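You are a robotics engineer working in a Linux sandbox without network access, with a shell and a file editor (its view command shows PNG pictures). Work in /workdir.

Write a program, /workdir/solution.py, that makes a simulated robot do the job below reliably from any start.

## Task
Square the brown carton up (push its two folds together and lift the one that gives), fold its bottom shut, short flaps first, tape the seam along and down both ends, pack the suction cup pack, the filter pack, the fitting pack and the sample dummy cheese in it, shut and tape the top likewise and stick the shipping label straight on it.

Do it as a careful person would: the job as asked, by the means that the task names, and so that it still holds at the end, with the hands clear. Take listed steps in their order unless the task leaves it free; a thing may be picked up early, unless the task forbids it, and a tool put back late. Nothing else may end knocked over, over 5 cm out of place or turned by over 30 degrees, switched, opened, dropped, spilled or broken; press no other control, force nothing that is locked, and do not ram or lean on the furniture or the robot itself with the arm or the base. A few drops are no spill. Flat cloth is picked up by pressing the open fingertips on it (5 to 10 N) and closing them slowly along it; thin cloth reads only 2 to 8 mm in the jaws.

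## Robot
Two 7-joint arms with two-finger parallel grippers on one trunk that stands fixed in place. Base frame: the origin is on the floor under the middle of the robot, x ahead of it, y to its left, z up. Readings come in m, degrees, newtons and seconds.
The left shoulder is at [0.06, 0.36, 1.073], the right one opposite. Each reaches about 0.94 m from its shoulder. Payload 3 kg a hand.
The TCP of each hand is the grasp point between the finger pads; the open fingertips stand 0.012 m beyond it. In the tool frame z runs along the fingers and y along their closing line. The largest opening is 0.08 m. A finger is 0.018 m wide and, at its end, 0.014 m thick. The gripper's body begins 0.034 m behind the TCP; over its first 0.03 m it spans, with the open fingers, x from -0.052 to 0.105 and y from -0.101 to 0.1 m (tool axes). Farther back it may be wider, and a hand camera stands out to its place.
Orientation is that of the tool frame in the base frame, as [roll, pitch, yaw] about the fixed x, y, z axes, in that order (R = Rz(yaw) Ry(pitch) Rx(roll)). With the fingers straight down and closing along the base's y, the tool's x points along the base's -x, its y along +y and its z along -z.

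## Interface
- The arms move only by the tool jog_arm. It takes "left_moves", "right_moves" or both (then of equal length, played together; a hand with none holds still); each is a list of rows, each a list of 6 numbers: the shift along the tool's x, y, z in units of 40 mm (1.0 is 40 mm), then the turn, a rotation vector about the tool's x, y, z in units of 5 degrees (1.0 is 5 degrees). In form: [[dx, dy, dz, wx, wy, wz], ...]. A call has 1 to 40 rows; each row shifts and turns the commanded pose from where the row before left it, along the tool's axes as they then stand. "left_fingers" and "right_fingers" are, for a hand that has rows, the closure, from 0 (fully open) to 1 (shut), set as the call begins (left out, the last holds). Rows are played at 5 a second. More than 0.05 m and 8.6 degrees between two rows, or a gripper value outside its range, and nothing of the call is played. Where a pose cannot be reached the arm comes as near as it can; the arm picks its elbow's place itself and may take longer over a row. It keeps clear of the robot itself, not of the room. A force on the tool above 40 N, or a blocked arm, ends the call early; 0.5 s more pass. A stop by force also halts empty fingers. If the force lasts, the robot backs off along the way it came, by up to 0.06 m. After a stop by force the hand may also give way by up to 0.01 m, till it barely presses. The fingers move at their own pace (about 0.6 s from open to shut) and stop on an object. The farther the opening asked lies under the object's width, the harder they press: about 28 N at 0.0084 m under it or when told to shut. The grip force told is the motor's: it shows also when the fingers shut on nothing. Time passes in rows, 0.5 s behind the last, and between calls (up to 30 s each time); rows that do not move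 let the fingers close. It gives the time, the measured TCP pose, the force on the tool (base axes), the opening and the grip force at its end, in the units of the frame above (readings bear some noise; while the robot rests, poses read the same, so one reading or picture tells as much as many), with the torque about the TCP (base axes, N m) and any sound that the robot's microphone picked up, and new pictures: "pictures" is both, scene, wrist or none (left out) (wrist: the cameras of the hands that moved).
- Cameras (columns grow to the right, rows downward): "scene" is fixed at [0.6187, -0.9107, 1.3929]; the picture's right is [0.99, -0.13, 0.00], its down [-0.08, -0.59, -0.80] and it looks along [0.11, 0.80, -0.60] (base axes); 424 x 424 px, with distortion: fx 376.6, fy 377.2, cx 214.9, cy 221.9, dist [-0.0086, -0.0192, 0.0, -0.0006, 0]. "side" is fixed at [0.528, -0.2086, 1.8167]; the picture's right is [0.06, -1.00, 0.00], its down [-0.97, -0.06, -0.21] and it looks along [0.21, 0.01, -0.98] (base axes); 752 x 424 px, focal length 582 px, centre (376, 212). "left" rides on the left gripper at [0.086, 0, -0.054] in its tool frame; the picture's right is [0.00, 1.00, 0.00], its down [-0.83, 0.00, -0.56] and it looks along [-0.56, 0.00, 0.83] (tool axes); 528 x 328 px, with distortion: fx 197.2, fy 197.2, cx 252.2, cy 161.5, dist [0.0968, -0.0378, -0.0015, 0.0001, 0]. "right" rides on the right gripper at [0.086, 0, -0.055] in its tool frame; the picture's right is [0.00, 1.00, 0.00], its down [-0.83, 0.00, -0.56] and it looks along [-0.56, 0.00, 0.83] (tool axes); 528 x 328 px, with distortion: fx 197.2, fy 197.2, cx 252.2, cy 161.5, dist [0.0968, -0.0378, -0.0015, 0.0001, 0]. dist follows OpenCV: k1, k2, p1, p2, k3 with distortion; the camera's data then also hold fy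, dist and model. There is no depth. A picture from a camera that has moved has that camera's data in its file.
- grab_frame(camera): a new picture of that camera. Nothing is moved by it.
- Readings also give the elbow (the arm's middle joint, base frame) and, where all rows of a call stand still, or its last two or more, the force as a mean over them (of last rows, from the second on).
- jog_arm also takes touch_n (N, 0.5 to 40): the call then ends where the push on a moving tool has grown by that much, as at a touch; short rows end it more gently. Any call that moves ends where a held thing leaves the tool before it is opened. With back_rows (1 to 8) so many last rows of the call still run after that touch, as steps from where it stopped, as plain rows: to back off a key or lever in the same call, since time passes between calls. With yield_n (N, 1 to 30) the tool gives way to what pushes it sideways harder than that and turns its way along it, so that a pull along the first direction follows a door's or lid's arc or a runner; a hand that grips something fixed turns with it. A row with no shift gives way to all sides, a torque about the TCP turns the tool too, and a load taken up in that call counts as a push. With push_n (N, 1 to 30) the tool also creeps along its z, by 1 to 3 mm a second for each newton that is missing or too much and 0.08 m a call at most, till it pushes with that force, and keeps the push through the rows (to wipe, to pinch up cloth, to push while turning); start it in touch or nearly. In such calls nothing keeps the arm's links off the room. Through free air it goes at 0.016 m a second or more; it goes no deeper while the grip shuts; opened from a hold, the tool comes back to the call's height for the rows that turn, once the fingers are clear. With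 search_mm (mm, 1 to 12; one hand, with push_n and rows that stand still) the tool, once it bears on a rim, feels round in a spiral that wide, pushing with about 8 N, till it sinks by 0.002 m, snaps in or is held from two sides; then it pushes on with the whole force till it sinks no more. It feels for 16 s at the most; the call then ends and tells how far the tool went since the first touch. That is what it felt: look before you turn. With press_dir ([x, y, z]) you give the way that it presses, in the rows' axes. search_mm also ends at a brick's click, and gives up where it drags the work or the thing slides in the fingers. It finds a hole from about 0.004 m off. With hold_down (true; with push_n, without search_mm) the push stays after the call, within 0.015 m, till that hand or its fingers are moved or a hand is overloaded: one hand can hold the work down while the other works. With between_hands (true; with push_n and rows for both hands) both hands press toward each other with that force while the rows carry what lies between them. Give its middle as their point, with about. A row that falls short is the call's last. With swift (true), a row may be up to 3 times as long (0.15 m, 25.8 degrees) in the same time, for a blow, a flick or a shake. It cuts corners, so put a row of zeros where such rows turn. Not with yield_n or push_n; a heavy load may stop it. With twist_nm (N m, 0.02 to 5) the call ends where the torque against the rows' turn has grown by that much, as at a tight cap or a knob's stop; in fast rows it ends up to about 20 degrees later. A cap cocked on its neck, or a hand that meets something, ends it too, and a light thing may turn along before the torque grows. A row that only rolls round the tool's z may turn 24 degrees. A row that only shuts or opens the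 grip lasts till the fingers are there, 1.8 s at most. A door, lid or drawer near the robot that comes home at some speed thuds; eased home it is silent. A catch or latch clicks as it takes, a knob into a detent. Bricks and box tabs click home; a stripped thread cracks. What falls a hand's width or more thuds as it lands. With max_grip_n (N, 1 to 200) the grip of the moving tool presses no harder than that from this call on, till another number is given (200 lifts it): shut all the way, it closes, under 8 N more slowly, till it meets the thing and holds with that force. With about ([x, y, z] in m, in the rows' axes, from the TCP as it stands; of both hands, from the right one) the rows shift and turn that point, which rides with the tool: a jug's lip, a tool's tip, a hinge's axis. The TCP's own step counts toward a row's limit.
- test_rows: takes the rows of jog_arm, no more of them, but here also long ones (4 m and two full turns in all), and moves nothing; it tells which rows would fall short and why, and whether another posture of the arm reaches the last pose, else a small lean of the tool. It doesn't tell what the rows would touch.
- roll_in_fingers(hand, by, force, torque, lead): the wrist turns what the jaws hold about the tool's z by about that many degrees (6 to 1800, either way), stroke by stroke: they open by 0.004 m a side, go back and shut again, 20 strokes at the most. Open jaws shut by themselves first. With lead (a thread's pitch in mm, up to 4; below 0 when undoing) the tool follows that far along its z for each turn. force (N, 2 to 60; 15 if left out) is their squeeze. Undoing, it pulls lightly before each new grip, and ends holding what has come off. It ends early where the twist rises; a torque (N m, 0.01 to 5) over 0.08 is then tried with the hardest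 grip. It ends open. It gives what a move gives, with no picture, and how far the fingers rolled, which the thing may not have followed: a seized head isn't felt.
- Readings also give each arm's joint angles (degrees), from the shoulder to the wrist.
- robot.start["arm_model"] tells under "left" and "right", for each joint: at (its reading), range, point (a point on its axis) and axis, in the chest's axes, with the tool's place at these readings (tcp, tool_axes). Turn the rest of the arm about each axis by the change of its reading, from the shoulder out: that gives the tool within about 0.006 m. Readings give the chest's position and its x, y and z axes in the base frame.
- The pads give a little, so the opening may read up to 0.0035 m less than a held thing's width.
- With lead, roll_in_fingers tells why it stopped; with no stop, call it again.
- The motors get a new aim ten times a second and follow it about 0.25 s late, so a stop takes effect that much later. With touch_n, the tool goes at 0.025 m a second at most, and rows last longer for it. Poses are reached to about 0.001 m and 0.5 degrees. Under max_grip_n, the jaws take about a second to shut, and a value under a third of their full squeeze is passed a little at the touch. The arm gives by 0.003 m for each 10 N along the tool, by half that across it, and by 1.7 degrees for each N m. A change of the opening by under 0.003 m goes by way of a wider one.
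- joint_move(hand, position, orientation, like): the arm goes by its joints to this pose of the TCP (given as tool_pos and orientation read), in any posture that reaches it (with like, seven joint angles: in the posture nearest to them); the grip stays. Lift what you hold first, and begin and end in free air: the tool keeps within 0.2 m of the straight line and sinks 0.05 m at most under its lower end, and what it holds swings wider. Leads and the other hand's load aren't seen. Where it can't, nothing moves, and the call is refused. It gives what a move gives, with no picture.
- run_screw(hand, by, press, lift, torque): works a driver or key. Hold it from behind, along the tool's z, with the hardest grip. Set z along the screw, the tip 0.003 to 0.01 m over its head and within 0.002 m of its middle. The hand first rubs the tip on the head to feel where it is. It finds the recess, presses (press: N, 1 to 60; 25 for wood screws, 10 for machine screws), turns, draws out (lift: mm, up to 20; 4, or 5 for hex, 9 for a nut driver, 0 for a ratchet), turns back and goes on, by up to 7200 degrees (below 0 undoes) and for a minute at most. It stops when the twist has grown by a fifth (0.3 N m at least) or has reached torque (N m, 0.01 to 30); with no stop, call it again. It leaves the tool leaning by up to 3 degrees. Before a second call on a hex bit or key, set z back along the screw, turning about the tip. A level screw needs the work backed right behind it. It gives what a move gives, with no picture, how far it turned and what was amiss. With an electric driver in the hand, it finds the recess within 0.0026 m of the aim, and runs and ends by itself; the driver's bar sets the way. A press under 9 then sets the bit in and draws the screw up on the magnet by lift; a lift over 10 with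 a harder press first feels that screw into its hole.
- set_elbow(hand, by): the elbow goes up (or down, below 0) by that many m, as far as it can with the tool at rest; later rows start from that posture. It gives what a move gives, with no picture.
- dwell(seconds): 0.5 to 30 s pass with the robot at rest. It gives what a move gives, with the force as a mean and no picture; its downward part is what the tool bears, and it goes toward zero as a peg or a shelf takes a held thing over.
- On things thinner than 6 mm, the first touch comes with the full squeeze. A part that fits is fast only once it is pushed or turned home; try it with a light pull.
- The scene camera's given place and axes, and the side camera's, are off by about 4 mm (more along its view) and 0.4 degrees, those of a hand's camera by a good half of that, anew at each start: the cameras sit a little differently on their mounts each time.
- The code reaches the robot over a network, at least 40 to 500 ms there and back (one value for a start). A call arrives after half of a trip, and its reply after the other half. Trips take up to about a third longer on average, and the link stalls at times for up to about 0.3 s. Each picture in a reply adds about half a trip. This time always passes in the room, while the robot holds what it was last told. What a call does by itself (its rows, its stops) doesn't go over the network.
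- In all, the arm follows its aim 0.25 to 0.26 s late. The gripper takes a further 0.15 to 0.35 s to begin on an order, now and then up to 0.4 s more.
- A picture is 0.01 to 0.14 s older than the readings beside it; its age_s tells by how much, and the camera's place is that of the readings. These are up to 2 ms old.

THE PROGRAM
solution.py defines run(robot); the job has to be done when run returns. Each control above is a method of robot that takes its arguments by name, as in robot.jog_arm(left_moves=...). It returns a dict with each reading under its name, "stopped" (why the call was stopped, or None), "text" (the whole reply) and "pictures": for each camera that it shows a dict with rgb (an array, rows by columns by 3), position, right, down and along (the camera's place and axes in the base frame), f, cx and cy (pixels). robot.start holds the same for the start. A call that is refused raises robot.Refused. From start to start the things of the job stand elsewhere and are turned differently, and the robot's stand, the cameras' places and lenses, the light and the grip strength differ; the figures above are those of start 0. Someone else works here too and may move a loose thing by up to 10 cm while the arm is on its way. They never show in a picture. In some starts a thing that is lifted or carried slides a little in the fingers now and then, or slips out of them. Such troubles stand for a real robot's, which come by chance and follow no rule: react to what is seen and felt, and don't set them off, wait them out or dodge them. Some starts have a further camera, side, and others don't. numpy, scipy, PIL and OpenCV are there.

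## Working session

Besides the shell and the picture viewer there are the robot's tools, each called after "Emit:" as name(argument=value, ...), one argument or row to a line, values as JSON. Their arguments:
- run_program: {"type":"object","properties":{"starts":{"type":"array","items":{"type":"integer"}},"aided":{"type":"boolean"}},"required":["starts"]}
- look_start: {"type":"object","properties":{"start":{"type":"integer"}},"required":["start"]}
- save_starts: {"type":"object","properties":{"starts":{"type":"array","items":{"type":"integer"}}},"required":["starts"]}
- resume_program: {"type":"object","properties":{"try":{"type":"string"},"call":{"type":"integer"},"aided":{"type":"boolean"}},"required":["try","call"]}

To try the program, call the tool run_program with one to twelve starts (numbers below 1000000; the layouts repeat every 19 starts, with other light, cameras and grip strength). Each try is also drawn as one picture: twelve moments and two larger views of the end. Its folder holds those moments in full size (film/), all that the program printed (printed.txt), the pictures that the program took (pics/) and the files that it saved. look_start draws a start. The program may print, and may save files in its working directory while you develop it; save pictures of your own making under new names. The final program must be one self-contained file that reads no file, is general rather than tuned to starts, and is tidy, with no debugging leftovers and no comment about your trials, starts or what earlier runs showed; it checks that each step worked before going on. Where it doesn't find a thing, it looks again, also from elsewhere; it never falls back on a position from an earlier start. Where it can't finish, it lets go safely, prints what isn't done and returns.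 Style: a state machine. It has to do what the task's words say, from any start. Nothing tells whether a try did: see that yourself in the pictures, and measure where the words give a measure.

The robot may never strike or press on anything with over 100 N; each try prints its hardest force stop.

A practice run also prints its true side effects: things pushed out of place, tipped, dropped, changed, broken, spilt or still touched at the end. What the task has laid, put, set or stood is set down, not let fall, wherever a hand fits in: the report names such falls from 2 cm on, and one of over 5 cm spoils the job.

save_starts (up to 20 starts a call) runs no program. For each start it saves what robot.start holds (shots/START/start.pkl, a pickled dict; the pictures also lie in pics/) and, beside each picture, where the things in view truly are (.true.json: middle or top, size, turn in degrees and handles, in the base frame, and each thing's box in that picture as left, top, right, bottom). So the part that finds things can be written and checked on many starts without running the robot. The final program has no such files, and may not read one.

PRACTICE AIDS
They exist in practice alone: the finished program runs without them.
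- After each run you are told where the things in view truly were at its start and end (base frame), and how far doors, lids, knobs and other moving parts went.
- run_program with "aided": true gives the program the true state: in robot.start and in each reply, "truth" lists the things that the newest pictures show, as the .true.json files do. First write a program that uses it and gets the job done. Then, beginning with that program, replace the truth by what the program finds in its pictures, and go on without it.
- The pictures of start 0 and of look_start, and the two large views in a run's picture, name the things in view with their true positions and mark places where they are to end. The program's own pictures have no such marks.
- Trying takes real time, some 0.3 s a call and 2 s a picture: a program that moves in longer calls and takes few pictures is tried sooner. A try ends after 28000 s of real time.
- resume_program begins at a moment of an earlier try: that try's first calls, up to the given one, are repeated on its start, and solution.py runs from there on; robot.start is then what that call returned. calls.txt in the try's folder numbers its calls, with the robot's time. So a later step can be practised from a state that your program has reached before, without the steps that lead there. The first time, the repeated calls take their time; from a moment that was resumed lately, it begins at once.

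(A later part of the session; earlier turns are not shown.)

```bash
cd /workdir; sed -n 480,930p src/p6_job.py
```

```text
            return pinches(Place(at_height(spot.p, box.p[2]) - self.WIDTH / 2 * max(sin(skew), 0) * X, 0.0), skew, lift)

        left, right = pinches(box, shear)
        self.travel(left=arms.within_reach("left", left.up(0.045)), right=right.up(0.045), lf=0.55, rf=0.55)
        self.reach_in(left=left, right=right, force=3)
        arms.move(left=[left] * 4, right=[right] * 4, lf=1, rf=1)
        for hand in HANDS:
            self.check_card(hand)
        beyond = 44 if shear < -9 else np.clip(-3 * shear, -12, 16) if abs(shear) > 3 else 0
        arms.move(*zip(pinches(box, shear, 0.005), *map(sheared, np.linspace(shear, beyond, 9))), step=0.01, turn=3)
        arms.wait(12)
        arms.move(*zip(*map(sheared, np.linspace(beyond, 1, 7)), sheared(1, -0.001)), step=0.01, turn=3)
        arms.move(*([pose] * 4 for pose in sheared(1, -0.001)), lf=0.65, rf=0.65)
        arms.move(*(arms.within_reach(hand, pose) for hand, pose in zip(HANDS, sheared(1, 0.05))), step=0.015)
        self.box, self.skew = Place(at_height(spot.p, box.p[2]), 0.0), 0.0
        return self.true_up

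    # ------------------------------------------------------------ shutting the flaps

    def spread_flaps(self):
        """Bends both long flaps outward, out of the way of the hands."""
        arms, box = self.arms, self.box
        stages = ((20, 60), (-10, 62), (-40, 66), (-65, 72), (-90, 80), (-112, 85))
        left, right = ([on_long_flap(box, hand, -0.015, fold, 0.058, dip, -1) for fold, dip in stages] for hand in HANDS)
        self.travel(left=arms.within_reach("left", left[0].up(0.035)), right=right[0].up(0.035), lf=0.4, rf=0.4)
        self.reach_in(left=left[0], right=right[0], force=4)
        arms.move(left, right, step=0.01)
        if min(arms.force(hand)[2] for hand in HANDS) < 2:
            raise Setback("a long flap was missed")
        self.flaps = "spread"
        arms.move(left=arms.within_reach("left", left[-1].up(0.08)), right=right[-1].up(0.08), step=0.02)
        return self.pack if self.upright else self.fold_short_flaps

    def fold_short_flaps(self):
        """Folds both short flaps in, as far beyond level as there is room for, so that they stay down."""
        arms, box = self.arms, self.box
        stages = [(-15, 0.052), (10, 0.05), (35, 0.045), (60, 0.04), (85, 0.036)]
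        stages += [(103, 0.035)] if self.upright else [(105, 0.033), (118, 0.032)]
        left, right = ([on_short_flap(box, hand, *stage) for stage in stages] for hand in HANDS)
        before = left[0].shifted(-0.02 * box.along)
        self.stand_by(*HANDS)
        self.travel(left=before, lf=0.3)
        self.travel(right=right[0].up(0.035), rf=0.3)
        self.reach_in(left=left[0], right=right[0], force=4)
        self.flaps = "folding"
        arms.move(left, right, step=0.007, turn=4)
        arms.wait(8 if self.upright else 2)
        if min(arms.force(hand)[2] for hand in HANDS) < 1.5:
            raise Setback("a short flap was missed")
        arms.move(left=[*left[-2:2:-1], before], right=[*right[-2:2:-1], right[0].up(0.03)], step=0.012)
        self.stand_by("right")
        return self.fold_left_flap

    def fold_left_flap(self):
        """The right hand holds both short flaps down while the left hand folds its long flap over them."""
        arms, box = self.arms, self.box
        way = long_flap_way(box, "left")
        holder = pointing(box.at(0, -0.045, -0.009), box.across, 90)
        self.travel(left=way[0].shifted(0.035 * box.across), right=holder.up(0.065), lf=0.7, rf=0)
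        self.reach_in(right=holder, force=18)
        if arms.force("right")[2] < 1.5:
            raise Setback("the short flaps are not under the fingers")
        self.fold_down("left", way)
        arms.go("right", holder.up(0.08))
        return self.fold_right_flap

    def fold_right_flap(self):
        arms, box = self.arms, self.box
        way, left = long_flap_way(box, "right"), long_flap_way(box, "left")
        beside = way[0].shifted(-0.035 * box.across)
        arms.go("right", [beside.up(0.08), beside], 0)
        self.fold_down("right", way)
        arms.go("left", [*left[-3:3:-1], left[4].up(0.06)], step=0.018)
        return self.hold_flaps

    def fold_down(self, hand, way):
        self.arms.go(hand, way[:5], 0.7, step=0.012)
        if self.arms.go(hand, way[5:], touch_n=16, step=0.005) or self.arms.force(hand)[2] < 2:
            raise Setback(f"the {hand} flap doesn't fold down")

    def hold_flaps(self):
        """The left hand holds both long flaps down at the near end, which frees the right hand."""
        arms, box = self.arms, self.box
        straddle = pointing(box.at(-0.082, 0, 0.006), box.along, 60)
        arc = ((0.022, 0.085), (0.022, 0.042), (0.014, 0.034), (0.0064, 0.024), (0.0016, 0.012), (0, 0.004))
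        way = [straddle.shifted(aside * box.across + above * Z) for aside, above in arc]
        arms.go("left", way[0], 0.3, step=0.025)
        arms.go("left", way[1:], step=0.012)
        arms.press("left", 15, rows=12, hold_down=True)
        if abs(arms.pose("left").tip[2] - box.p[2] - 0.006) > 0.005:
            raise Setback("the long flaps don't go down level")
        self.flaps = "shut"
        view = pointing(box.at(0.04, 0, 0.14), box.across, 105)
        arms.go("right", [arms.aim["right"].shifted(0.05 * Z - 0.03 * box.across), view], 0)
        if not self.locate_box(self.look("right")):
            raise Setback("the shut carton is not to be seen")
        return self.take_gun

    # ------------------------------------------------------------ taping

    def take_gun(self):
        arms = self.arms
        for _ in range(4):
            old, gun = self.site.gun, self.see_gun()
            self.site.gun = gun
            if norm(gun.p - old.p) < 0.02:
                break
        self.gun_home = self.gun_home or gun
        self.gun_tilt, self.gun_length = 41.0, 0.235
        grip = on_handle(gun.at(0, 0, 0.029), gun.along, Z, 22)
        self.travel_down("right", grip, 0.3)
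        self.reach_in(right=grip)
        self.load = Grip("right", grip, 0.023)
        arms.grip("right", 1)
        self.check_grip()
        self.done("put the tape gun back")
        self.undone.append("put the tape gun back")
        arms.go("right", [grip.up(0.03)] + [grip.up(0.14)] * 5, step=0.012)
        arms.true_up("right")
        self.load = self.load._replace(pose=on_handle(self.gun_home.at(0, 0, 0.029), self.gun_home.along, Z, 28))
        self.check_grip()
        return self.return_gun if self.flaps == "taped" else self.aim_gun

    def roller(self, a, h, lean):
        """The right hand's pose with the gun's roller over the seam, a from its middle and h above the rim."""
        return on_gun(self.box.at(a, 0, h), -self.box.along, lean, self.gun_tilt, self.gun_length)

    def roller_place(self):
        """Where the roller is by the hand's readings: how far along the seam and how far above the rim."""
        hand, model = self.arms.pose("right"), self.roller(0, 0, 0)
        offset = hand.p + hand.R @ model.R.T @ (self.box.p - model.p) - self.box.p
        return offset @ self.box.along, offset[2]

    def roller_touch(self, a, h, lean, force):
        """Goes toward this place of the roller till it touches, and tells where that is."""
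        if not self.arms.go("right", self.roller(a, h, lean), touch_n=force, step=0.003):
            raise Setback("the tape gun's roller has missed the carton")
        return self.roller_place()

    def aim_gun(self):
        """Brings the roller in line with the seam, as the left hand's camera sees it, and against the far end."""
        arms, box, roller = self.arms, self.box, self.roller
        over = roller(0.06, 0.1, 12)
        lifted = arms.aim["right"].at_height(over.p[2] - 0.08)
        arms.go("right", [lifted, over.shifted(-0.12 * box.across), over, roller(0.135, 0.03, 12)], step=0.03, turn=6)
        for _ in range(4):
            aside = find_roller(self.look("left"), box.at(0.135, 0, 0.03), box.across)
            if aside is None or abs(aside) < 0.0025:
                break
            self.gun_tilt += np.degrees(aside / 0.209)
            arms.go("right", [roller(0.135, 0.03, 12)] * 2, turn=3)
        self.check_grip()
        if aside is None or abs(aside) > 0.005:
            raise Setback("the tape gun's roller is not to be seen over the seam")
        depth = self.TAPE_LEG[self.upright]
        arms.go("right", [roller(0.135, -depth, 12)] * 2, step=0.015)
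        arms.heard.clear()
        self.roller_touch(0.102, -depth, 12, 2)
        self.roller_height = 0.012
        return self.tape_far_half

    def roll_on_end(self, end, height):
        """Presses the roller on the far (1) or near (-1) end and rolls it up or down to this height."""
        arms, inward = self.arms, -end * self.box.along
        arms.press("right", self.ROLLER_PUSH, rows=10, toward=inward)
        goal = arms.aim["right"].up(height - self.roller_place()[1])
        arms.press("right", self.ROLLER_PUSH, toward=inward, to=[goal] * 4, step=0.003)

    def roll(self, stations):
        """Rolls along the seam through these (place, lean), keeping the roller's push steady."""
        for a, lean in stations:
            self.arms.go("right", [self.roller(a, self.roller_height, lean)] * 4, step=0.008, turn=3)
            push = self.arms.force("right")[2] + self.GUN_WEIGHT
            self.roller_height += np.clip((push - 7.5) / 3500, -0.002, 0.002)

    def tape_runs(self):
        """Whether tape has been heard to unroll since it was last heard to snap."""
        return [sound for sound in self.arms.heard if sound in ("rip", "snap")][-1:] == ["rip"]

    def tape_far_half(self):
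        """Draws the tape up the far end, round the edge and along the seam as far as the left hand allows."""
        arms, box = self.arms, self.box
        self.roll_on_end(1, -0.007)
        self.box = Place(box.at(self.roller_place()[0] - 0.1185), box.yaw)
        arms.go("right", [arms.aim["right"].shifted(0.014 * box.along)] * 2, step=0.005)
        arms.true_up("right")
        way = [(0.122, 0.004), (0.118, 0.015), (0.108, 0.02), (0.099, 0.02)]
        arms.go("right", [self.roller(a, h, 12) for a, h in way], step=0.005)
        self.gun_length += (self.roller_touch(0.099, 0.002, 12, 3)[1] - 0.0135) / cos(12)
        self.roll([(0.106, 12), (0.085, 12), (0.06, 12), (0.038, 12)])
        return self.shift_hold

    def shift_hold(self):
        """The left hand makes way for the gun and holds its flap from the side."""
        arms, box = self.arms, self.box
        beside = pointing(box.at(0, 0.058, 0.004), -box.across, 55)
        arms.true_up("left")
        lifted = arms.aim["left"].up(0.04)
        arms.go("left", [lifted, lifted.shifted(0.02 * Z + 0.12 * box.across - 0.03 * box.along),
                         beside.shifted(0.05 * (Z + box.across))])
        arms.true_up("left")
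        arms.go("left", beside.up(0.008), step=0.02)
        arms.press("left", 15, hold_down=True)
        return self.tape_near_half

    def tape_near_half(self):
        self.roll([(0.015, 18), (-0.015, 27), (-0.045, 37), (-0.07, 45), (-0.09, 52), (-0.103, 55)])
        return self.cut_tape

    def cut_tape(self):
        """Takes the tape round the near edge and down the near end, and tips the gun till its blade cuts."""
        arms, box, roller = self.arms, self.box, self.roller
        arc = [roller(-0.109 - 0.017 * sin(k), self.roller_height - 0.01 + 0.017 * cos(k), 55) for k in (20, 55, 90)]
        if arms.go("right", arc + [roller(-0.127, -0.008, 55)], touch_n=12, step=0.005):
            self.roller_height += 0.004
            raise Setback("the tape gun has caught on the carton's edge")
        self.roller_touch(-0.1, -0.008, 55, 2)
        self.roll_on_end(-1, -self.TAPE_LEG[self.upright])
        self.torn = "snap" in arms.heard
        for turn in (6, 4, 3, 3, 3):
            if self.tape_runs():
                a, h = self.roller_place()
                tipped = arms.aim["right"].turned(rot(box.across, turn), box.at(a, 0, h))
                arms.press("right", self.ROLLER_PUSH, toward=box.along, to=[tipped] * 3, step=0.006, turn=2)
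        arms.go("right", arms.aim["right"].shifted(-0.03 * box.along), step=0.01)
        arms.true_up("right")
        if self.tape_runs():
            arms.go("right", [roller(-0.145, 0.03, 50), roller(-0.112, 0.025, 55)], step=0.012)
            raise Setback("the tape was not heard to snap")
        self.flaps = "taped"
        arms.true_up("left")
        lifted = arms.aim["left"].shifted(0.06 * Z + 0.03 * box.across)
        arms.move(left=[lifted, lifted.shifted(0.06 * Z + 0.12 * box.across)],
                  right=[roller(-0.155, 0.0, 36), roller(-0.14, 0.06, 26)], step=0.025, turn=6)
        return self.return_gun

    def return_gun(self):
        """Lays the tape gun down where it was found, and looks whether it lies there."""
        arms, home = self.arms, self.gun_home
        arms.true_up("right")
        if self.holds("right"):
            rest, way = self.load.pose, []
            if arms.aim["right"].p[1] > self.box.p[1] - 0.15:
                lifted = arms.within_reach("right", arms.aim["right"].at_height(self.roller(0, 0.07, 20).p[2]))
                way = [lifted, self.roller(0.0, 0.08, 12).shifted(-0.16 * Y)]
            arms.go("right", way + [rest.up(0.18), rest.up(0.07)], step=0.03, turn=6)
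            arms.go("right", rest.up(-0.006), touch_n=10, step=0.005)
            if arms.pose("right").p[2] - rest.p[2] > 0.02:
                raise Setback("the tape gun doesn't come down on the table")
            arms.grip("right", 0.3)
            arms.go("right", arms.aim["right"].up(0.1), step=0.025)
        self.load, self.site.gun = None, home
        gun = self.site.gun = self.see_gun()
        astray = norm(gun.at(0.1) - home.at(0.1)) > 0.035 or abs(gun.yaw - home.yaw) > 20
        if not astray:
            self.done("put the tape gun back")
        if self.flaps != "taped" or astray and self.tries["take_gun"] < 8:
            return self.take_gun
        return self.check_tape

    def check_tape(self):
        """Looks at the seam from above and at both ends."""
        arms = self.arms
        contrasts = list(tape_contrast(self.see_box(), self.box, [(a, 0.002) for a in np.linspace(-0.095, 0.095, 11)]))
        for end in (-1, 1):
            view = pointing(self.box.at(0.095 * end, 0, 0.04), -end * self.box.along, 90)
            arms.go("right", [arms.within_reach("right", view.up(0.04)), view])
            contrasts += list(tape_contrast(self.look("right"), self.box, [(0.108 * end, -h) for h in (0.009, 0.028)]))
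            arms.go("right", arms.within_reach("right", view.up(0.06)))
        if min(contrasts) < 0.2:
            raise Setback("tape is missing from the seam or from an end")
        if self.torn and not self.setbacks["check_tape"]:
            raise Setback("the tape was heard to tear on its way")
        self.done("shut and tape its top" if self.upright else "shut and tape its bottom")
        return self.take_label if self.upright else self.turn_over

    def turn_over(self):
        """Lifts the carton between both hands, turns it end over end and sets it on its taped bottom."""
        arms, box = self.arms, self.box

        def both(half, dip, roll=0.0, lift=0.0, homeward=0.0):
            place = Place(box.p + homeward * at_height(self.spot.p - box.p, 0), (1 - homeward) * box.yaw)
            return [on_wall(place, hand, half, dip, roll).up(lift) for hand in HANDS]

        left, right = both(0.097, 40)
        self.travel(left=left, right=right, lf=0, rf=0)
        if not arms.move(*both(0.07, 40), touch_n=5, step=0.004):
            raise Setback("the carton is not between the hands")
        spans = [SIDE[hand] * (arms.pose(hand).p - pose.p) @ box.across for hand, pose in zip(HANDS, both(0, 40))]
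        half = np.mean(spans) - 0.0025
        if abs(half - 0.0765) > 0.005:
            raise Setback("the hands are not on the carton's walls")
        drop = self.RIM[False] - self.RIM[True] - 0.004
        way = [both(half, 40)] * 2 + [both(half, 40 - 40 * f, 0, 0.1 * f) for f in np.linspace(0.1, 1, 10)]
        way += [both(half, 0, roll, 0.1, roll / 180) for roll in range(15, 181, 15)]
        way += [both(half, -32 * f, 180, 0.1 - (0.085 + drop) * f, 1) for f in np.linspace(0.1, 1, 10)]
        arms.move(*zip(*way), step=0.02, turn=6)
        if (arms.force("left") - arms.force("right")) @ box.across < 2.5:
            raise Setback("the carton has slipped from between the hands")
        arms.move(*both(half, -32, 180, -drop - 0.012, 1), touch_n=2, step=0.003)
        self.flaps, self.skew, self.upright = "up", 0.0, True
        arms.move(*([arms.aim[hand].shifted(SIDE[hand] * d * Y) for d in (0.02, 0.04)] for hand in HANDS))
        self.cruise = self.table + 0.24
        self.box = Place(self.spot.at(0, 0, self.RIM[True]), 0.0)
        self.stand_by(*HANDS)
        return self.see_again

    # ------------------------------------------------------------ packing

    def berth(self, item):
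        """Where an item is to stand in the carton, heading for the nearer end."""
        end, top = self.BERTHS[ITEMS.index(item)]
        floor = at_height(self.box.at(end * 0.037), self.table + 0.008)
        return Place(floor + (top - item.size[2]) * Z, self.box.yaw + 90 * (1 - end))

    def pack(self):
        """Brings the next item within the right hand's reach or, once it is, sets it into the carton."""
        arms, site, box = self.arms, self.site, self.box
        if not site.items:
            return self.fold_short_flaps
        if self.tries["pack"] > 30:
            raise Setback("packing makes no headway")
        item, solids = next(iter(site.items)), site.open_box(box)
        grip = site.packing_grip(item, box)
        if grip is None:
            move = site.carry(item, box, solids, solids, True) or site.slide(item, solids, solids)
            if move is None:
                site.items[item] = self.see_item(item)
                raise Setback(f"no hand can get at the {item.name}")
            self.shift_item(item, *move)
            return self.pack
        grip = self.hover(item, grip)
        if grip is None:
            return self.pack
        self.pick(grip)
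        berth = self.berth(item)
        pose = pointing(berth.at(0, 0, item.size[2] - item.depth), berth.along, 90)
        self.travel(right=pose.at_height(box.p[2] + 0.125))
        self.check_grip()
        arms.go("right", pose.at_height(box.p[2] + 0.085))
        stacked = berth.p[2] > self.table + 0.02
        arms.go("right", pose.up(-0.003), touch_n=16 if stacked else 24, step=0.005)
        if arms.pose("right").p[2] - pose.p[2] > (0.012 if stacked else 0.032):
            raise Setback(f"the {item.name} doesn't go down into the carton")
        arms.grip("right", 1 - (grip.width + 0.012) / OPENING)
        self.load = None
        arms.go("right", pose.at_height(box.p[2] + 0.1), step=0.025)
        return self.check_packed

    def check_packed(self):
        item = next(iter(self.site.items))
        berth = self.berth(item)
        shot = self.see_box(berth.along)
        if not item.pattern.find([shot], at_height(self.box.p, berth.p[2]), (0.085, 0.06)):
            raise Setback(f"the {item.name} is not to be seen in the carton")
        del self.site.items[item]
        self.done("pack the " + item.name)
        return self.pack

    # ------------------------------------------------------------ the label

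    def take_label(self):
        arms, site = self.arms, self.site
        hand, moved = site.label_plan(self.box, 0.018 if self.tries["take_label"] == 1 else 0.004)
        if norm(moved.p - self.box.p) > 0.01:
            self.push_aside(moved)
            return self.take_label
        old = site.label
        self.stand_by(OTHER[hand], beside=old.p[1])
        site.label = self.see_label([self.look_from(hand, old.p[0] - 0.06, old.p[1], self.table + 0.22)])
        if norm(site.label.p - old.p) > 0.02 and self.tries["take_label"] < 8:
            return self.take_label
        grip, way = site.label_grip(hand), site.label.along
        self.travel(**{hand: grip.shifted(-0.035 * way), hand[0] + "f": 0.5})
        self.reach_in(**{hand: grip}, force=4)
        arms.go(hand, [grip] * 6, 1)
        arms.go(hand, grip.shifted(0.07 * Z - 0.04 * way), step=0.006)
        self.labeller = hand
        return self.lay_label

    def push_aside(self, goal):
        self.stand_by("left", beside=goal.p[1])
        self.travel(right=on_wall(self.box, "right", 0.095, 45), rf=0)
        self.arms.go("right", on_wall(goal, "right", 0.075, 45), step=0.008)
        self.arms.go("right", on_wall(goal, "right", 0.1, 45))
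        self.box = goal
        self.see_box()

    def lay_label(self):
        """One hand lays the label's free end on the carton, and the other one's camera sees that it is straight."""
        arms, box, hand = self.arms, self.box, self.labeller
        presser, goal = OTHER[hand], box.at(0.031, LABEL_ASIDE)
        view = on_label(box, presser, 0.07, 0.065)
        lay = Pose(box.at(-0.052, LABEL_ASIDE, 0.036), frame(box.along - Z, SIDE[hand] * box.across))
        self.stand_by(presser, beside=box.p[1])
        self.travel(**{hand: lay.up(0.03)})
        arms.go(hand, lay, step=0.008)
        self.travel(**{presser: arms.within_reach(presser, view), presser[0] + "f": 0})
        for _ in range(3):
            end = LABEL_END.find([self.look(presser)], goal, (0.04, 0.04))
            if end is None:
                shot = self.look_from(presser, *self.site.label.at(-0.08)[:2], self.table + 0.24)
                if LABEL.find([shot], self.site.label.p, (0.03, 0.03)):
                    raise Setback("the label has stayed on its feeder")
                self.travel(**{presser: arms.within_reach(presser, view)})
            if end is None or abs(end.yaw - box.yaw) < 3.5 and norm(end.p - goal) < 0.007:
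                break
            better = lay.turned(rot(Z, box.yaw - end.yaw), end.p).shifted(goal - end.p)
            arms.go(hand, [lay.up(0.025), better.up(0.025), better], step=0.008, turn=4)
            lay = better
        return self.press_label

    def press_label(self):
        """The free hand presses the label's end on, the other one lets go, and the rest is pressed on."""
        arms, box, hand = self.arms, self.box, self.labeller
        presser, lay = OTHER[hand], arms.aim[hand]
        dab = partial(on_label, box, presser)
        arms.go(presser, dab(0.042, 0.025), 0.6 if hand == "left" else 0.95, step=0.015)
        if not arms.go(presser, dab(0.042, -0.01), touch_n=6, step=0.004):
            raise Setback("the carton's top is not to be felt")
        arms.press(presser, 8, rows=5, hold_down=True)
        arms.grip(hand, 0.85)
        arms.go(hand, lay.shifted(-0.04 * box.along), step=0.005)
        arms.go(hand, lay.shifted(-0.05 * box.along + 0.03 * Z + 0.25 * SIDE[hand] * box.across))
        self.stand_by(hand, beside=box.p[1])
        arms.true_up(presser)
        for a in (0.042, 0, -0.04):
            arms.go(presser, [arms.aim[presser].at_height(box.p[2] + 0.04), dab(a, 0.014)], step=0.015)
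            arms.go(presser, dab(a, -0.01), touch_n=8, step=0.003)
        arms.go(presser, arms.aim[presser].up(0.03), step=0.01)
        return self.check_label

    def check_label(self):
        shot = self.see_box()
        self.stand_by(*HANDS, beside=self.box.p[1])
        label = STUCK_LABEL.find([shot], self.box.p, (0.08, 0.06))
        if not label or abs(label.yaw - self.box.yaw) > 6:
            raise Setback("the label is not to be seen straight on the carton")
        self.done("stick the label on")
        return None


def run(robot):
    Job(robot).run()
```

```bash
cd /workdir; cat src/dev0.py src/dev1.py build.py; cat /tmp/ed.py; ls /tmp/*.py; ls runs | tail -15; ls runs/052_start60 | head -30
```

```text
# ======== dev shim
import builtins, pickle, base64, time as _time, traceback
_LOG=open('log.txt','w')
np.set_printoptions(precision=4, suppress=True, linewidth=200)
def log(*a,**k): builtins.print(*a,**k,file=_LOG,flush=True)
def print(*a,**k): builtins.print(*a,**k); log('PRINT',*a,**k)
TRUTH={}
class Spy:
    def __init__(s,r):
        s.r=r; s.start=r.start; s.Refused=r.Refused; s.n=0; s.fresh={}; s.note(r.start); s.pic=0
    def note(s,o):
        t=o.get('truth')
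        if t:
            s.fresh={x['name']:x for x in (t['things'] if isinstance(t,dict) else t)}; TRUTH.update(s.fresh)
    def __getattr__(s,name):
        f=getattr(s.r,name)
        def call(**k):
            s.n+=1
            try: o=f(**k)
            except s.r.Refused as e:
                log('#',s.n+BASE,name,'REFUSED',e); raise
            s.note(o)
            if name=='grab_frame':
                p=dict(o['pictures'][k['camera']]); p['truth']=s.fresh if o.get('truth') else {}
                p['rgb']=cv2.imencode('.png',np.ascontiguousarray(p['rgb']))[1]
                p['caller']=[f.name for f in traceback.extract_stack()[-6:-1]]
                h=k['camera']
                if h in HANDS and getattr(s,'job',None):
                    p['tool']=tuple(s.job.arms.pose(h)); p['extra']={'box':s.job.box and tuple(s.job.box),'state':s.state}
                    if h in s.job.mount: p['mount']=s.job.mount[h]; p['wood']=s.job.wood[h]
                pickle.dump(p,open('shot_%03d_%s.pkl'%(s.n+BASE,k['camera']),'wb'))
                log('#',s.n+BASE,'look',k['camera'],p['caller'][-3:-1]); return o
            if 'time' not in o: return o
            hs=[h for h in HANDS if h+'_moves' in k or k.get('hand')==h] or HANDS
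            who=[f for f in traceback.extract_stack()[:-1] if f.name not in ('move','go','grip','press','swing_to')][-1]
            out=f"# {s.n+BASE} {who.name}:{who.lineno} t={o['time']:.0f}"
            for h in hs:
                out+=' %s[%.3f %.3f %.3f] F[%.0f %.0f %.0f] w%.4f q[%s]'%(h[0].upper(),*o[h+'_tool_pos'],*o[h+'_contact_force'],o[h+'_grip_width'],' '.join('%.0f'%q for q in o[h+'_joint angles']))
            for l in o['text'].split('\n'):
                if l.startswith('heard') or 'out of reach' in l: out+=' >>'+l[:200]
            if o['stopped']: out+=' STOP '+('touch' if 'as was asked' in o['stopped'] else o['stopped'][:150])
            log(out); return o
        return call
BASE=0
def angles(arms,cam='scene'):
    arms.robot.fresh={}; arms.robot.grab_frame(camera=cam); new=arms.robot.fresh; c=new.get('brown carton',{})
    log('    truth',c.get('centre'),c.get('yaw'),c.get('tilt'),*sorted(''.join(w[0] for w in k.split()[2:4])+'='+str(round(v['now'])) for k,v in new.items() if 'now' in v))

# ======== dev harness
import zlib
_orig_find=Pattern.find
def _logged_find(self,shots,centre,half,yaws=None):
    r=_orig_find(self,shots,centre,half,yaws)
    name={id(i.pattern):i.name for i in ITEMS}.get(id(self)) or {id(FLAT_CARTON):'brown carton',id(LABEL):'shipping label',id(STUCK_LABEL):'shipping label',id(LABEL_END):'label end'}.get(id(self))
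    if name:
        t=TRUTH.get(name)
        if r is None: log('    find',name,'NONE')
        elif t:
            c=np.array(t['centre'])+(.075*heading(t['yaw']) if name=='brown carton' else 0)
            log('    find %s at %.3f %.3f yaw %.0f score %.2f err %.1f %.1f mm %.1f deg'%(name,*r.p[:2],r.yaw,r.score,*(1e3*(r.p-c)[:2]),wrap(r.yaw-t['yaw'],90)))
        else: log('    find %s at %.3f %.3f yaw %.0f score %.2f'%(name,*r.p[:2],r.yaw,r.score))
    return r
Pattern.find=_logged_find
_orig_gun=find_gun
def find_gun(shots,centre,half):
    r=_orig_gun(shots,centre,half); t=TRUTH.get('blue tape gun')
    log('    find gun',r and (r.p,round(r.yaw,1),round(r.score,2)),t and (t.get('handles'),t['yaw'])); return r
_orig_roller=find_roller
def find_roller(*a):
    r=_orig_roller(*a); t=SPY[0].fresh.get('blue tape gun'); log('    roller',r,'tilt',SPY[0].job.gun_tilt,t and t.get('tilt')); return r
def true_box(T,rim):
    f,b=T['brown carton'],T['brown carton back wall']; F,B=np.array(f['centre']),np.array(b['centre'])
    yaw=wrap(f['yaw'],180); d=(B-F)*np.sign(B[1]-F[1]); c=(F+B)/2
    if 'brown carton left wall' in T: skew=(T['brown carton left wall']['now']-90)*(1 if rim>.88 else -1)
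    else: skew=azimuth(d)-90-yaw
    return Place(at_height(c,rim),float(yaw+0)),float(skew)
def flapstr(new):
    c=new.get('brown carton',{})
    return ' '.join([str(c.get('centre')),'yaw',str(c.get('yaw')),'tilt',str(c.get('tilt'))]+sorted(''.join(w[0] for w in k.split()[2:4])+'='+str(round(v['now'])) for k,v in new.items() if 'now' in v))
_real_box=globals().get('find_box')
SPY=[None]
def find_box(shot,box,*a,**k):
    spy=SPY[0]; T=dict(spy.fresh)
    if AIDED_BOX and not('brown carton' in T and 'brown carton back wall' in T):
        spy.grab_frame(camera='scene'); T.update(spy.fresh)
    ok='brown carton' in T and 'brown carton back wall' in T
    t=true_box(T,box.p[2]) if ok else None
    if ok: log('    truebox %s yaw %.1f skew %.1f |'%(t[0].p,t[0].yaw,t[1]),flapstr(T))
    if AIDED_BOX: return t
    r=_real_box(shot,box,*a,**k); log('    box %s yaw %.1f skew %.1f score %.2f'%(r[0].p,r[0].yaw,r[1],r[0].score),*a[1:]); return r
DEBUG_ANGLES=True
_cover=tape_contrast
def tape_contrast(*a):
    r=_cover(*a); log('    tape cover',np.round(r,2)); return r
_place=Job.roller_place
def _logged_place(self):
    r=_place(self); log('    rollerplace %.4f %.4f'%r); return r
Job.roller_place=_logged_place
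_wait=Arms.wait
def _logged_wait(self,seconds):
    _wait(self,seconds)
    if TRUTH and DEBUG_ANGLES: angles(self)
Arms.wait=_logged_wait
def enc(x):
    if isinstance(x,Item): return ('#item',ITEMS.index(x))
    if isinstance(x,tuple) and hasattr(x,'_fields'): return ('#nt',type(x).__name__,[enc(v) for v in x])
    if isinstance(x,Site): return ('#site',{k:enc(v) for k,v in x.__dict__.items() if k not in('arms','grid')})
    if isinstance(x,Counter): return ('#cnt',dict(x))
    if isinstance(x,dict): return ('#dict',[(enc(k),enc(v)) for k,v in x.items()])
    if isinstance(x,list): return [enc(v) for v in x]
    if isinstance(x,np.ndarray) and x.size>1000: return x.astype(np.float16)
    return x
def dec(x,job):
    if isinstance(x,tuple) and x and isinstance(x[0],str) and x[0].startswith('#'):
        if x[0]=='#item': return ITEMS[x[1]]
        if x[0]=='#nt': return globals()[x[1]](*[dec(v,job) for v in x[2]])
        if x[0]=='#cnt': return Counter(x[1])
        if x[0]=='#dict': return {dec(k,job):dec(v,job) for k,v in x[1]}
        s=Site.__new__(Site); s.__dict__={k:dec(v,job) for k,v in x[1].items()}; s.arms=job.arms; s.grid=level_grid((*s.MIDDLE,s.table),s.HALF,s.PITCH); return s
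    if isinstance(x,list): return [dec(v,job) for v in x]
    if isinstance(x,np.ndarray) and x.dtype==np.float16: return x.astype(np.float32)
    return x
def run(robot):
    global BASE
    spy=SPY[0]=Spy(robot); names=[n for n in STATES]
    def wrapstate(n):
        f=getattr(Job,n)
        def g(self):
            call=spy.n+BASE
            key=n+('_top' if self.upright else '')
            spy.job=self; spy.state=key
            log('STATE',key,'call',call,'t=%.0f'%self.arms.reply['time'],_time.strftime('%H:%M:%S',_time.gmtime()))
            d={k:enc(v) for k,v in self.__dict__.items() if k not in('robot','arms','survey')}
            open('state_%03d_%s.pkl'%(call,key),'wb').write(zlib.compress(pickle.dumps((n,call,d,enc(self.arms.aim)))))
            if key in STOP: return None
            try: return f(self)
            except (Setback,spy.Refused): raise
            except Exception: log('BUG',traceback.format_exc()); raise
        g.__name__=n; setattr(Job,n,g)
    for n in names: wrapstate(n)
    if RESUME:
        n,BASE,d,aim=pickle.loads(zlib.decompress(base64.b64decode(RESUME)))
        job=Job.__new__(Job); job.robot=spy
        if 'chest position' not in spy.start: spy.start['chest position']=[0,0,1.073]
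        fresh=Job(spy); job.__dict__.update(fresh.__dict__); job.__dict__.update({k:dec(v,job) for k,v in d.items()}); job.arms.aim=dec(aim,job)
        job.survey=getattr(job,FIRST or n)
    else: job=Job(spy)
    try: job.run()
    except Exception: log(traceback.format_exc()); raise
    log('END t=%.0f calls %d'%(job.arms.reply['time'],spy.n+BASE))
import sys,re,base64,glob,argparse
ap=argparse.ArgumentParser(); ap.add_argument('--stop',default=''); ap.add_argument('--resume'); ap.add_argument('--first',default=''); ap.add_argument('--truthbox',action='store_true'); ap.add_argument('--final',action='store_true'); ap.add_argument('--extra')
a=ap.parse_args()
s=''.join(open(f).read() for f in sorted(glob.glob('/workdir/src/p[0-9]_*.py')))
if not a.final:
    job=open('/workdir/src/p6_job.py').read()
    states=sorted(set(re.findall(r'(?:return|else|=) self\.(\w+)(?= if|\n)',job))&set(re.findall(r'def (\w+)\(self\):',job))|{'survey'})
    res=base64.b64encode(open(glob.glob(a.resume)[0],'rb').read()).decode() if a.resume else None
    s+=open('/workdir/src/dev0.py').read()+f"STATES={states!r}\nSTOP={a.stop.split(',')!r}\nFIRST={a.first!r}\nAIDED_BOX={a.truthbox}\nRESUME={res!r}\n"+open('/workdir/src/dev1.py').read()
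    if a.extra: s+=open(a.extra).read()
    if a.resume: print('resume',glob.glob(a.resume)[0])
open('/workdir/solution.py','w').write(s); compile(s,'solution.py','exec'); print(len(s.splitlines()),'lines')
def sub(f,a,b,n=1):
    s=open(f).read(); assert s.count(a)>=1,(f,a); assert n!=1 or s.count(a)==1,(f,a,s.count(a)); open(f,'w').write(s.replace(a,b))
def between(f,a,b,new):
    s=open(f).read(); i=s.index(a); j=s.index(b,i+1) if b else len(s); open(f,'w').write(s[:i]+new+s[j:])
A,S,F,B,P,J,D=['/workdir/src/'+n+'.py' for n in 'p1_arms p2_shot p3_find p4_box p5_plan p6_job dev1'.split()]
/tmp/a.py
/tmp/b.py
/tmp/c.py
/tmp/ed.py
/tmp/ex.py
/tmp/lint.py
/tmp/mv.py
/tmp/r.py
/tmp/snd.py
/tmp/x.py
/tmp/x1.py
051_start48
051_start49
051_start50
051_start51
051_start57
052_start59
052_start60
052_start61
052_start67
052_start71
052_start72
052_start73
052_start74
052_start75
052_start76
calls.txt
film
film.png
log.txt
pics
printed.txt
shot_004_right.pkl
shot_005_left.pkl
shot_007_right.pkl
shot_013_left.pkl
shot_022_left.pkl
shot_024_left.pkl
shot_034_left.pkl
shot_037_right.pkl
shot_047_right.pkl
shot_050_left.pkl
shot_060_left.pkl
shot_063_right.pkl
shot_070_right.pkl
shot_087_right.pkl
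shot_093_scene.pkl
shot_099_right.pkl
shot_110_scene.pkl
shot_126_right.pkl
shot_128_right.pkl
shot_134_left.pkl
shot_169_right.pkl
shot_172_right.pkl
shot_174_right.pkl
shot_177_right.pkl
```

```bash
cd /workdir; cat runs/052_start60/printed.txt | head -40; grep -n "STATE pack_top" runs/052_start60/log.txt | head -3; awk '/STATE pack_top/{f=1} f' runs/052_start60/log.txt | cut -c1-200 | head -70
```

```text
clear_room: the left hand's jaws read 0.000 m instead of 0.042 m
pack: stopped in row 9 (left hand): the held thing left the tool; the commanded pose is now the measured one
pack: the left hand's jaws read 0.035 m instead of 0.046 m
pack: the left hand's jaws read 0.035 m instead of 0.046 m
pack: the left hand's jaws read 0.035 m instead of 0.046 m
pack: the left hand's jaws read 0.035 m instead of 0.046 m
pack: the left hand's jaws read 0.035 m instead of 0.046 m
pack: the left hand's jaws read 0.035 m instead of 0.046 m
pack: the left hand's jaws read 0.035 m instead of 0.046 m
pack: the left hand's jaws read 0.036 m instead of 0.046 m
Not done: pack the suction cup pack; pack the filter pack; pack the fitting pack; pack the sample dummy cheese; shut and tape its top; stick the label on
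267:STATE pack_top call 191 t=559 02:19:13
282:STATE pack_top call 203 t=586 02:19:45
286:STATE pack_top call 205 t=589 02:19:50
STATE pack_top call 191 t=559 02:19:13
# 192 travel:1111 t=563 R[0.664 -0.599 1.082] F[1 0 0] w0.0479 q[-28 29 11 75 -10 91 -16]
# 193 travel:1111 t=567 L[0.687 0.180 0.858] F[-0 0 -1] w0.0799 q[4 34 12 104 -10 43 9]
# 194 look left ['shift_item', 'hover']
    find suction cup pack at 0.687 0.180 yaw 167 score 0.84 err 1.0 0.0 mm -0.3 deg
# 195 travel_down:1275 t=570 L[0.688 0.180 0.799] F[0 -0 -0] w0.0680 q[6 41 11 102 -12 38 10]
# 196 reach_in:1135 t=572 L[0.687 0.180 0.768] F[-0 -0 -0] w0.0680 q[6 44 10 102 -12 35 10]
# 197 pick:1269 t=574 L[0.687 0.180 0.769] F[-1 -1 0] w0.0451 q[6 44 10 101 -12 35 10]
# 198 pick:1271 t=576 L[0.687 0.180 0.827] F[0 -1 -0] w0.0451 q[6 37 11 103 -11 40 10]
# 199 travel:1111 t=579 L[0.599 0.217 0.959] F[1 1 -3] w0.0000 q[2 10 13 124 -2 46 11] >>heard: thud STOP stopped in row 9 (left hand): the held thing left the tool; the commanded pose is now the meas
PRINT pack: stopped in row 9 (left hand): the held thing left the tool; the commanded pose is now the measured one
# 200 open_and_rise:1094 t=581 R[0.663 -0.600 1.082] F[0 -1 0] w0.0679 q[-28 29 11 75 -10 91 -17]
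# 201 open_and_rise:1094 t=583 L[0.600 0.216 0.962] F[-0 0 0] w0.0199 q[2 10 13 124 -2 46 11]
# 202 open_and_rise:1096 t=584 L[0.599 0.217 1.017] F[-0 -1 -0] w0.0199 q[2 5 13 121 -1 54 10]
# 203 travel:1111 t=586 L[0.663 0.179 1.081] F[-1 1 0] w0.0199 q[5 24 13 82 -1 88 18]
STATE pack_top call 203 t=586 02:19:45
# 204 travel:1111 t=589 L[0.688 0.179 0.858] F[-0 0 1] w0.0800 q[6 34 11 103 -9 43 8]
# 205 look left ['shift_item', 'hover']
    find suction cup pack at 0.703 0.253 yaw 168 score 0.61 err 6.0 1.0 mm -0.7 deg
STATE pack_top call 205 t=589 02:19:50
# 206 travel:1111 t=593 L[0.702 0.255 0.857] F[0 1 0] w0.0800 q[1 34 9 104 -7 43 2]
# 207 look left ['shift_item', 'hover']
    find suction cup pack at 0.702 0.249 yaw 172 score 0.49 err 5.0 -3.0 mm 2.7 deg
# 208 travel_down:1275 t=596 L[0.702 0.249 0.801] F[1 -0 0] w0.0678 q[3 40 7 103 -8 38 7]
# 209 reach_in:1135 t=598 L[0.702 0.250 0.767] F[0 0 -0] w0.0678 q[3 44 7 102 -8 35 7]
# 210 pick:1269 t=600 L[0.701 0.250 0.767] F[-0 -1 1] w0.0352 q[3 44 7 102 -8 35 7]
PRINT pack: the left hand's jaws read 0.035 m instead of 0.046 m
# 211 open_and_rise:1094 t=602 R[0.663 -0.600 1.082] F[-0 0 -0] w0.0800 q[-28 29 11 75 -10 92 -17]
# 212 set_down:1284 t=603 L[0.702 0.250 0.767] F[-0 -0 -1] w0.0351 q[3 44 7 102 -8 35 7] STOP touch
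# 213 set_down:1285 t=606 L[0.702 0.250 0.767] F[-0 -0 1] w0.0686 q[3 44 7 102 -8 35 7]
# 214 open_and_rise:1094 t=608 L[0.702 0.250 0.767] F[0 -0 0] w0.0800 q[3 44 7 102 -8 35 7]
# 215 open_and_rise:1096 t=609 L[0.702 0.249 0.822] F[0 1 0] w0.0800 q[3 38 8 104 -8 39 6]
# 216 travel:1111 t=612 L[0.662 0.181 1.081] F[-1 -1 0] w0.0800 q[6 24 11 82 0 88 17]
STATE pack_top call 216 t=612 02:20:15
# 217 travel:1111 t=614 L[0.703 0.247 0.857] F[-1 -1 1] w0.0800 q[3 34 8 104 -6 43 5]
# 218 look left ['shift_item', 'hover']
    find suction cup pack at 0.702 0.248 yaw 170 score 0.49 err 5.0 -2.0 mm 0.0 deg
# 219 travel_down:1275 t=617 L[0.702 0.249 0.800] F[1 0 0] w0.0682 q[4 40 7 103 -8 38 5]
# 220 reach_in:1135 t=619 L[0.702 0.248 0.769] F[0 0 0] w0.0682 q[4 44 6 102 -8 35 5]
# 221 pick:1269 t=621 L[0.702 0.249 0.769] F[-0 0 0] w0.0353 q[4 44 6 102 -8 35 5]
PRINT pack: the left hand's jaws read 0.035 m instead of 0.046 m
# 222 open_and_rise:1094 t=623 R[0.663 -0.600 1.082] F[0 -0 1] w0.0800 q[-28 29 11 75 -10 92 -17]
# 223 set_down:1284 t=624 L[0.702 0.249 0.769] F[-0 0 0] w0.0353 q[4 44 6 102 -8 35 5] STOP touch
# 224 set_down:1285 t=626 L[0.702 0.249 0.769] F[-1 -1 -0] w0.0680 q[4 44 6 102 -8 35 5]
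# 225 open_and_rise:1094 t=628 L[0.702 0.249 0.769] F[1 -1 1] w0.0799 q[4 44 6 102 -8 35 5]
# 226 open_and_rise:1096 t=630 L[0.702 0.249 0.824] F[-1 0 -1] w0.0799 q[3 37 7 103 -7 40 4]
# 227 travel:1111 t=632 L[0.662 0.181 1.082] F[0 -1 0] w0.0799 q[7 24 10 83 0 88 17]
STATE pack_top call 227 t=632 02:20:39
# 228 travel:1111 t=635 L[0.701 0.246 0.858] F[1 0 0] w0.0799 q[4 34 7 104 -6 43 4]
# 229 look left ['shift_item', 'hover']
    find suction cup pack at 0.702 0.247 yaw 172 score 0.48 err 5.0 -2.0 mm 1.7 deg
# 230 travel_down:1275 t=637 L[0.702 0.248 0.800] F[-1 -1 0] w0.0681 q[4 40 6 103 -6 37 5]
# 231 reach_in:1135 t=640 L[0.703 0.247 0.767] F[-0 -1 -0] w0.0681 q[5 44 6 102 -7 35 6]
# 232 pick:1269 t=642 L[0.703 0.247 0.767] F[-0 0 2] w0.0353 q[5 44 6 102 -7 35 6]
PRINT pack: the left hand's jaws read 0.035 m instead of 0.046 m
# 233 open_and_rise:1094 t=643 R[0.663 -0.600 1.083] F[-0 -0 0] w0.0800 q[-28 29 11 75 -10 92 -17]
# 234 set_down:1284 t=645 L[0.703 0.247 0.767] F[-1 0 0] w0.0353 q[5 44 6 102 -7 34 6] STOP touch
# 235 set_down:1285 t=647 L[0.703 0.247 0.767] F[1 0 -0] w0.0682 q[5 44 6 102 -7 35 6]
# 236 open_and_rise:1094 t=649 L[0.703 0.247 0.767] F[-0 0 -0] w0.0799 q[5 44 6 102 -7 35 6]
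# 237 open_and_rise:1096 t=650 L[0.703 0.246 0.821] F[0 0 -1] w0.0799 q[4 38 6 103 -6 39 6]
# 238 travel:1111 t=653 L[0.665 0.180 1.082] F[0 0 0] w0.0799 q[8 25 9 81 0 89 17]
STATE pack_top call 238 t=653 02:21:05
# 239 travel:1111 t=655 L[0.701 0.245 0.859] F[-0 0 0] w0.0799 q[4 34 6 104 -5 43 5]
# 240 look left ['shift_item', 'hover']
    find suction cup pack at 0.702 0.245 yaw 172 score 0.49 err 5.0 -3.0 mm 0.7 deg
# 241 travel_down:1275 t=658 L[0.701 0.246 0.798] F[-0 -1 0] w0.0680 q[5 40 6 103 -6 37 5]
# 242 reach_in:1135 t=660 L[0.703 0.245 0.768] F[1 0 0] w0.0680 q[5 44 5 102 -6 34 6]
# 243 pick:1269 t=662 L[0.703 0.245 0.768] F[0 -1 1] w0.0349 q[6 44 5 102 -6 34 6]
PRINT pack: the left hand's jaws read 0.035 m instead of 0.046 m
# 244 open_and_rise:1094 t=664 R[0.663 -0.600 1.083] F[-0 -0 -1] w0.0800 q[-28 29 11 75 -10 92 -17]
```

```bash
cd /workdir; cat runs/052_start73/printed.txt | head -40; awk '/STATE lay_straight/{f=1} f' runs/052_start73/log.txt | cut -c1-200 | head -70
```

```text
lay_straight: the flat carton doesn't come to lie straight
lay_straight: the flat carton doesn't come to lie straight
lay_straight: the flat carton doesn't come to lie straight
lay_straight: the flat carton doesn't come to lie straight
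Not done: square the carton up; shut and tape its bottom; pack the suction cup pack; pack the filter pack; pack the fitting pack; pack the sample dummy cheese; shut and tape its top; stick the label on
STATE lay_straight call 35 t=69 02:07:35
# 36 travel:1111 t=74 L[0.664 0.180 1.081] F[0 -1 -0] w0.0798 q[10 24 7 82 1 89 16]
# 37 travel:1111 t=76 R[0.708 -0.292 0.985] F[-0 -0 0] w0.0800 q[6 32 -0 83 2 80 5]
# 38 look right ['lay_straight', 'look_from']
    find brown carton at 0.702 -0.289 yaw -118 score 1.23 err -0.8 0.2 mm 0.0 deg
# 39 travel:1111 t=80 R[0.701 -0.286 0.775] F[-1 0 2] w0.0800 q[10 42 -3 104 4 34 32]
# 40 lay_straight:1327 t=81 R[0.700 -0.287 0.765] F[0 -0 1] w0.0800 q[10 43 -3 103 4 34 32] STOP touch
# 41 lay_straight:1329 t=84 R[0.700 -0.287 0.764] F[-4 -0 10] w0.0800 q[10 43 -4 103 4 34 32]
# 42 lay_straight:1333 t=89 R[0.656 -0.279 0.765] F[4 1 12] w0.0800 q[5 38 2 114 -4 27 8]
# 43 lay_straight:1334 t=90 R[0.653 -0.280 0.808] F[0 -1 0] w0.0800 q[4 32 3 116 -3 32 7]
STATE lay_straight call 43 t=90 02:08:01
# 44 travel:1111 t=92 R[0.657 -0.278 0.983] F[-0 1 0] w0.0800 q[4 23 4 98 0 74 8]
# 45 look right ['lay_straight', 'look_from']
    find brown carton at 0.673 -0.284 yaw -105 score 1.23 err 0.1 -0.2 mm -0.7 deg
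# 46 travel:1111 t=96 R[0.674 -0.285 0.774] F[1 0 -0] w0.0800 q[6 39 1 110 -1 31 22]
# 47 lay_straight:1327 t=98 R[0.674 -0.285 0.765] F[0 -0 0] w0.0800 q[6 40 1 110 -1 30 22] STOP touch
# 48 lay_straight:1329 t=100 R[0.675 -0.285 0.765] F[-2 -0 10] w0.0800 q[6 40 0 110 -1 30 22]
# 49 lay_straight:1333 t=104 R[0.659 -0.280 0.765] F[4 -1 9] w0.0800 q[4 38 4 113 -5 28 10]
# 50 lay_straight:1334 t=105 R[0.658 -0.278 0.810] F[0 0 -0] w0.0800 q[3 32 4 115 -4 33 9]
STATE lay_straight call 50 t=105 02:08:21
# 51 travel:1111 t=106 R[0.656 -0.282 0.981] F[-0 -0 -0] w0.0800 q[2 23 6 99 -0 73 7]
# 52 look right ['lay_straight', 'look_from']
    find brown carton at 0.668 -0.281 yaw -101 score 1.25 err 0.0 -0.1 mm -0.7 deg
# 53 travel:1111 t=110 R[0.670 -0.280 0.778] F[2 -0 1] w0.0800 q[5 38 2 111 -3 32 21]
# 54 lay_straight:1327 t=112 R[0.668 -0.282 0.765] F[-0 0 0] w0.0800 q[5 39 2 111 -3 30 21] STOP touch
# 55 lay_straight:1329 t=114 R[0.668 -0.282 0.765] F[-4 0 10] w0.0800 q[5 40 2 111 -3 30 21]
# 56 lay_straight:1333 t=117 R[0.658 -0.281 0.765] F[3 2 9] w0.0799 q[3 38 5 114 -6 28 11]
# 57 lay_straight:1334 t=118 R[0.654 -0.282 0.807] F[1 -0 -1] w0.0800 q[2 32 6 116 -5 32 10]
STATE lay_straight call 57 t=118 02:08:41
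# 58 travel:1111 t=120 R[0.659 -0.278 0.985] F[1 0 0] w0.0800 q[1 23 7 98 -1 74 9]
# 59 look right ['lay_straight', 'look_from']
    find brown carton at 0.662 -0.280 yaw -97 score 1.23 err -1.9 0.4 mm -0.3 deg
# 60 travel:1111 t=124 R[0.663 -0.278 0.775] F[-1 1 0] w0.0800 q[4 38 4 112 -5 30 18]
# 61 lay_straight:1327 t=125 R[0.662 -0.281 0.765] F[-0 1 1] w0.0800 q[4 39 4 112 -5 29 18] STOP touch
# 62 lay_straight:1329 t=128 R[0.662 -0.281 0.764] F[-2 0 11] w0.0800 q[4 39 3 112 -5 29 18]
# 63 lay_straight:1333 t=131 R[0.657 -0.280 0.765] F[1 1 10] w0.0799 q[2 38 5 114 -7 28 12]
# 64 lay_straight:1334 t=132 R[0.653 -0.279 0.806] F[0 -0 -0] w0.0800 q[2 32 6 116 -6 32 11]
STATE lay_straight call 64 t=132 02:09:01
# 65 travel:1111 t=134 R[0.660 -0.282 0.984] F[1 -1 0] w0.0800 q[0 24 7 97 -1 75 8]
# 66 look right ['lay_straight', 'look_from']
    find brown carton at 0.662 -0.281 yaw -97 score 1.23 err -0.2 -0.4 mm -0.7 deg
# 67 travel:1111 t=138 R[0.660 -0.280 0.778] F[0 -0 0] w0.0800 q[3 37 4 114 -5 30 18]
# 68 lay_straight:1327 t=139 R[0.665 -0.282 0.765] F[0 1 0] w0.0800 q[3 39 4 112 -5 29 18] STOP touch
# 69 lay_straight:1329 t=142 R[0.665 -0.282 0.764] F[-4 -1 10] w0.0800 q[4 39 4 112 -5 29 18]
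# 70 lay_straight:1333 t=146 R[0.660 -0.281 0.765] F[2 -0 11] w0.0800 q[2 38 5 113 -7 28 12]
# 71 lay_straight:1334 t=146 R[0.657 -0.281 0.808] F[0 0 0] w0.0800 q[1 32 6 115 -6 32 11]
STATE lay_straight call 71 t=146 02:09:20
# 72 travel:1111 t=148 R[0.661 -0.280 0.982] F[-0 -0 0] w0.0800 q[0 24 8 97 -1 74 8]
# 73 look right ['lay_straight', 'look_from']
    find brown carton at 0.661 -0.280 yaw -95 score 1.23 err -0.5 -0.3 mm -0.3 deg
# 74 travel:1111 t=152 R[0.660 -0.281 0.775] F[-0 0 0] w0.0800 q[3 37 5 113 -5 30 16]
# 75 lay_straight:1327 t=153 R[0.661 -0.280 0.765] F[0 0 1] w0.0800 q[3 39 4 113 -6 29 17] STOP touch
# 76 lay_straight:1329 t=155 R[0.661 -0.279 0.764] F[-2 -2 9] w0.0800 q[3 39 4 112 -6 29 17]
# 77 lay_straight:1333 t=159 R[0.657 -0.278 0.765] F[2 -1 10] w0.0800 q[2 38 5 114 -7 28 12]
# 78 lay_straight:1334 t=160 R[0.656 -0.279 0.809] F[0 -0 1] w0.0800 q[2 32 6 115 -6 32 12]
STATE lay_straight call 78 t=160 02:09:39
# 79 travel:1111 t=162 R[0.659 -0.278 0.982] F[-0 0 1] w0.0800 q[0 23 8 98 -1 74 8]
# 80 look right ['lay_straight', 'look_from']
    find brown carton at 0.661 -0.280 yaw -95 score 1.23 err 0.5 -0.3 mm -0.3 deg
# 81 travel:1111 t=166 R[0.659 -0.283 0.775] F[1 -0 -0] w0.0800 q[2 37 4 114 -5 30 16]
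# 82 lay_straight:1327 t=167 R[0.661 -0.281 0.765] F[0 1 1] w0.0800 q[3 39 4 113 -5 29 17] STOP touch
# 83 lay_straight:1329 t=169 R[0.661 -0.281 0.765] F[-3 -3 11] w0.0800 q[3 39 4 113 -6 29 17]
# 84 lay_straight:1333 t=173 R[0.657 -0.280 0.765] F[4 1 9] w0.0800 q[2 38 5 114 -7 28 12]
# 85 lay_straight:1334 t=174 R[0.655 -0.281 0.808] F[0 -0 -0] w0.0800 q[1 32 6 116 -6 32 11]
STATE lay_straight call 85 t=174 02:09:57
# 86 travel:1111 t=176 R[0.659 -0.277 0.982] F[0 0 1] w0.0800 q[0 23 8 98 -1 74 9]
# 87 look right ['lay_straight', 'look_from']
    find brown carton at 0.660 -0.279 yaw -94 score 1.22 err -0.8 -0.2 mm 0.0 deg
# 88 travel:1111 t=179 R[0.655 -0.282 0.778] F[-0 -0 0] w0.0800 q[2 36 5 114 -6 30 15]
# 89 lay_straight:1327 t=181 R[0.660 -0.279 0.765] F[-0 0 0] w0.0800 q[3 39 4 113 -6 29 16] STOP touch
```

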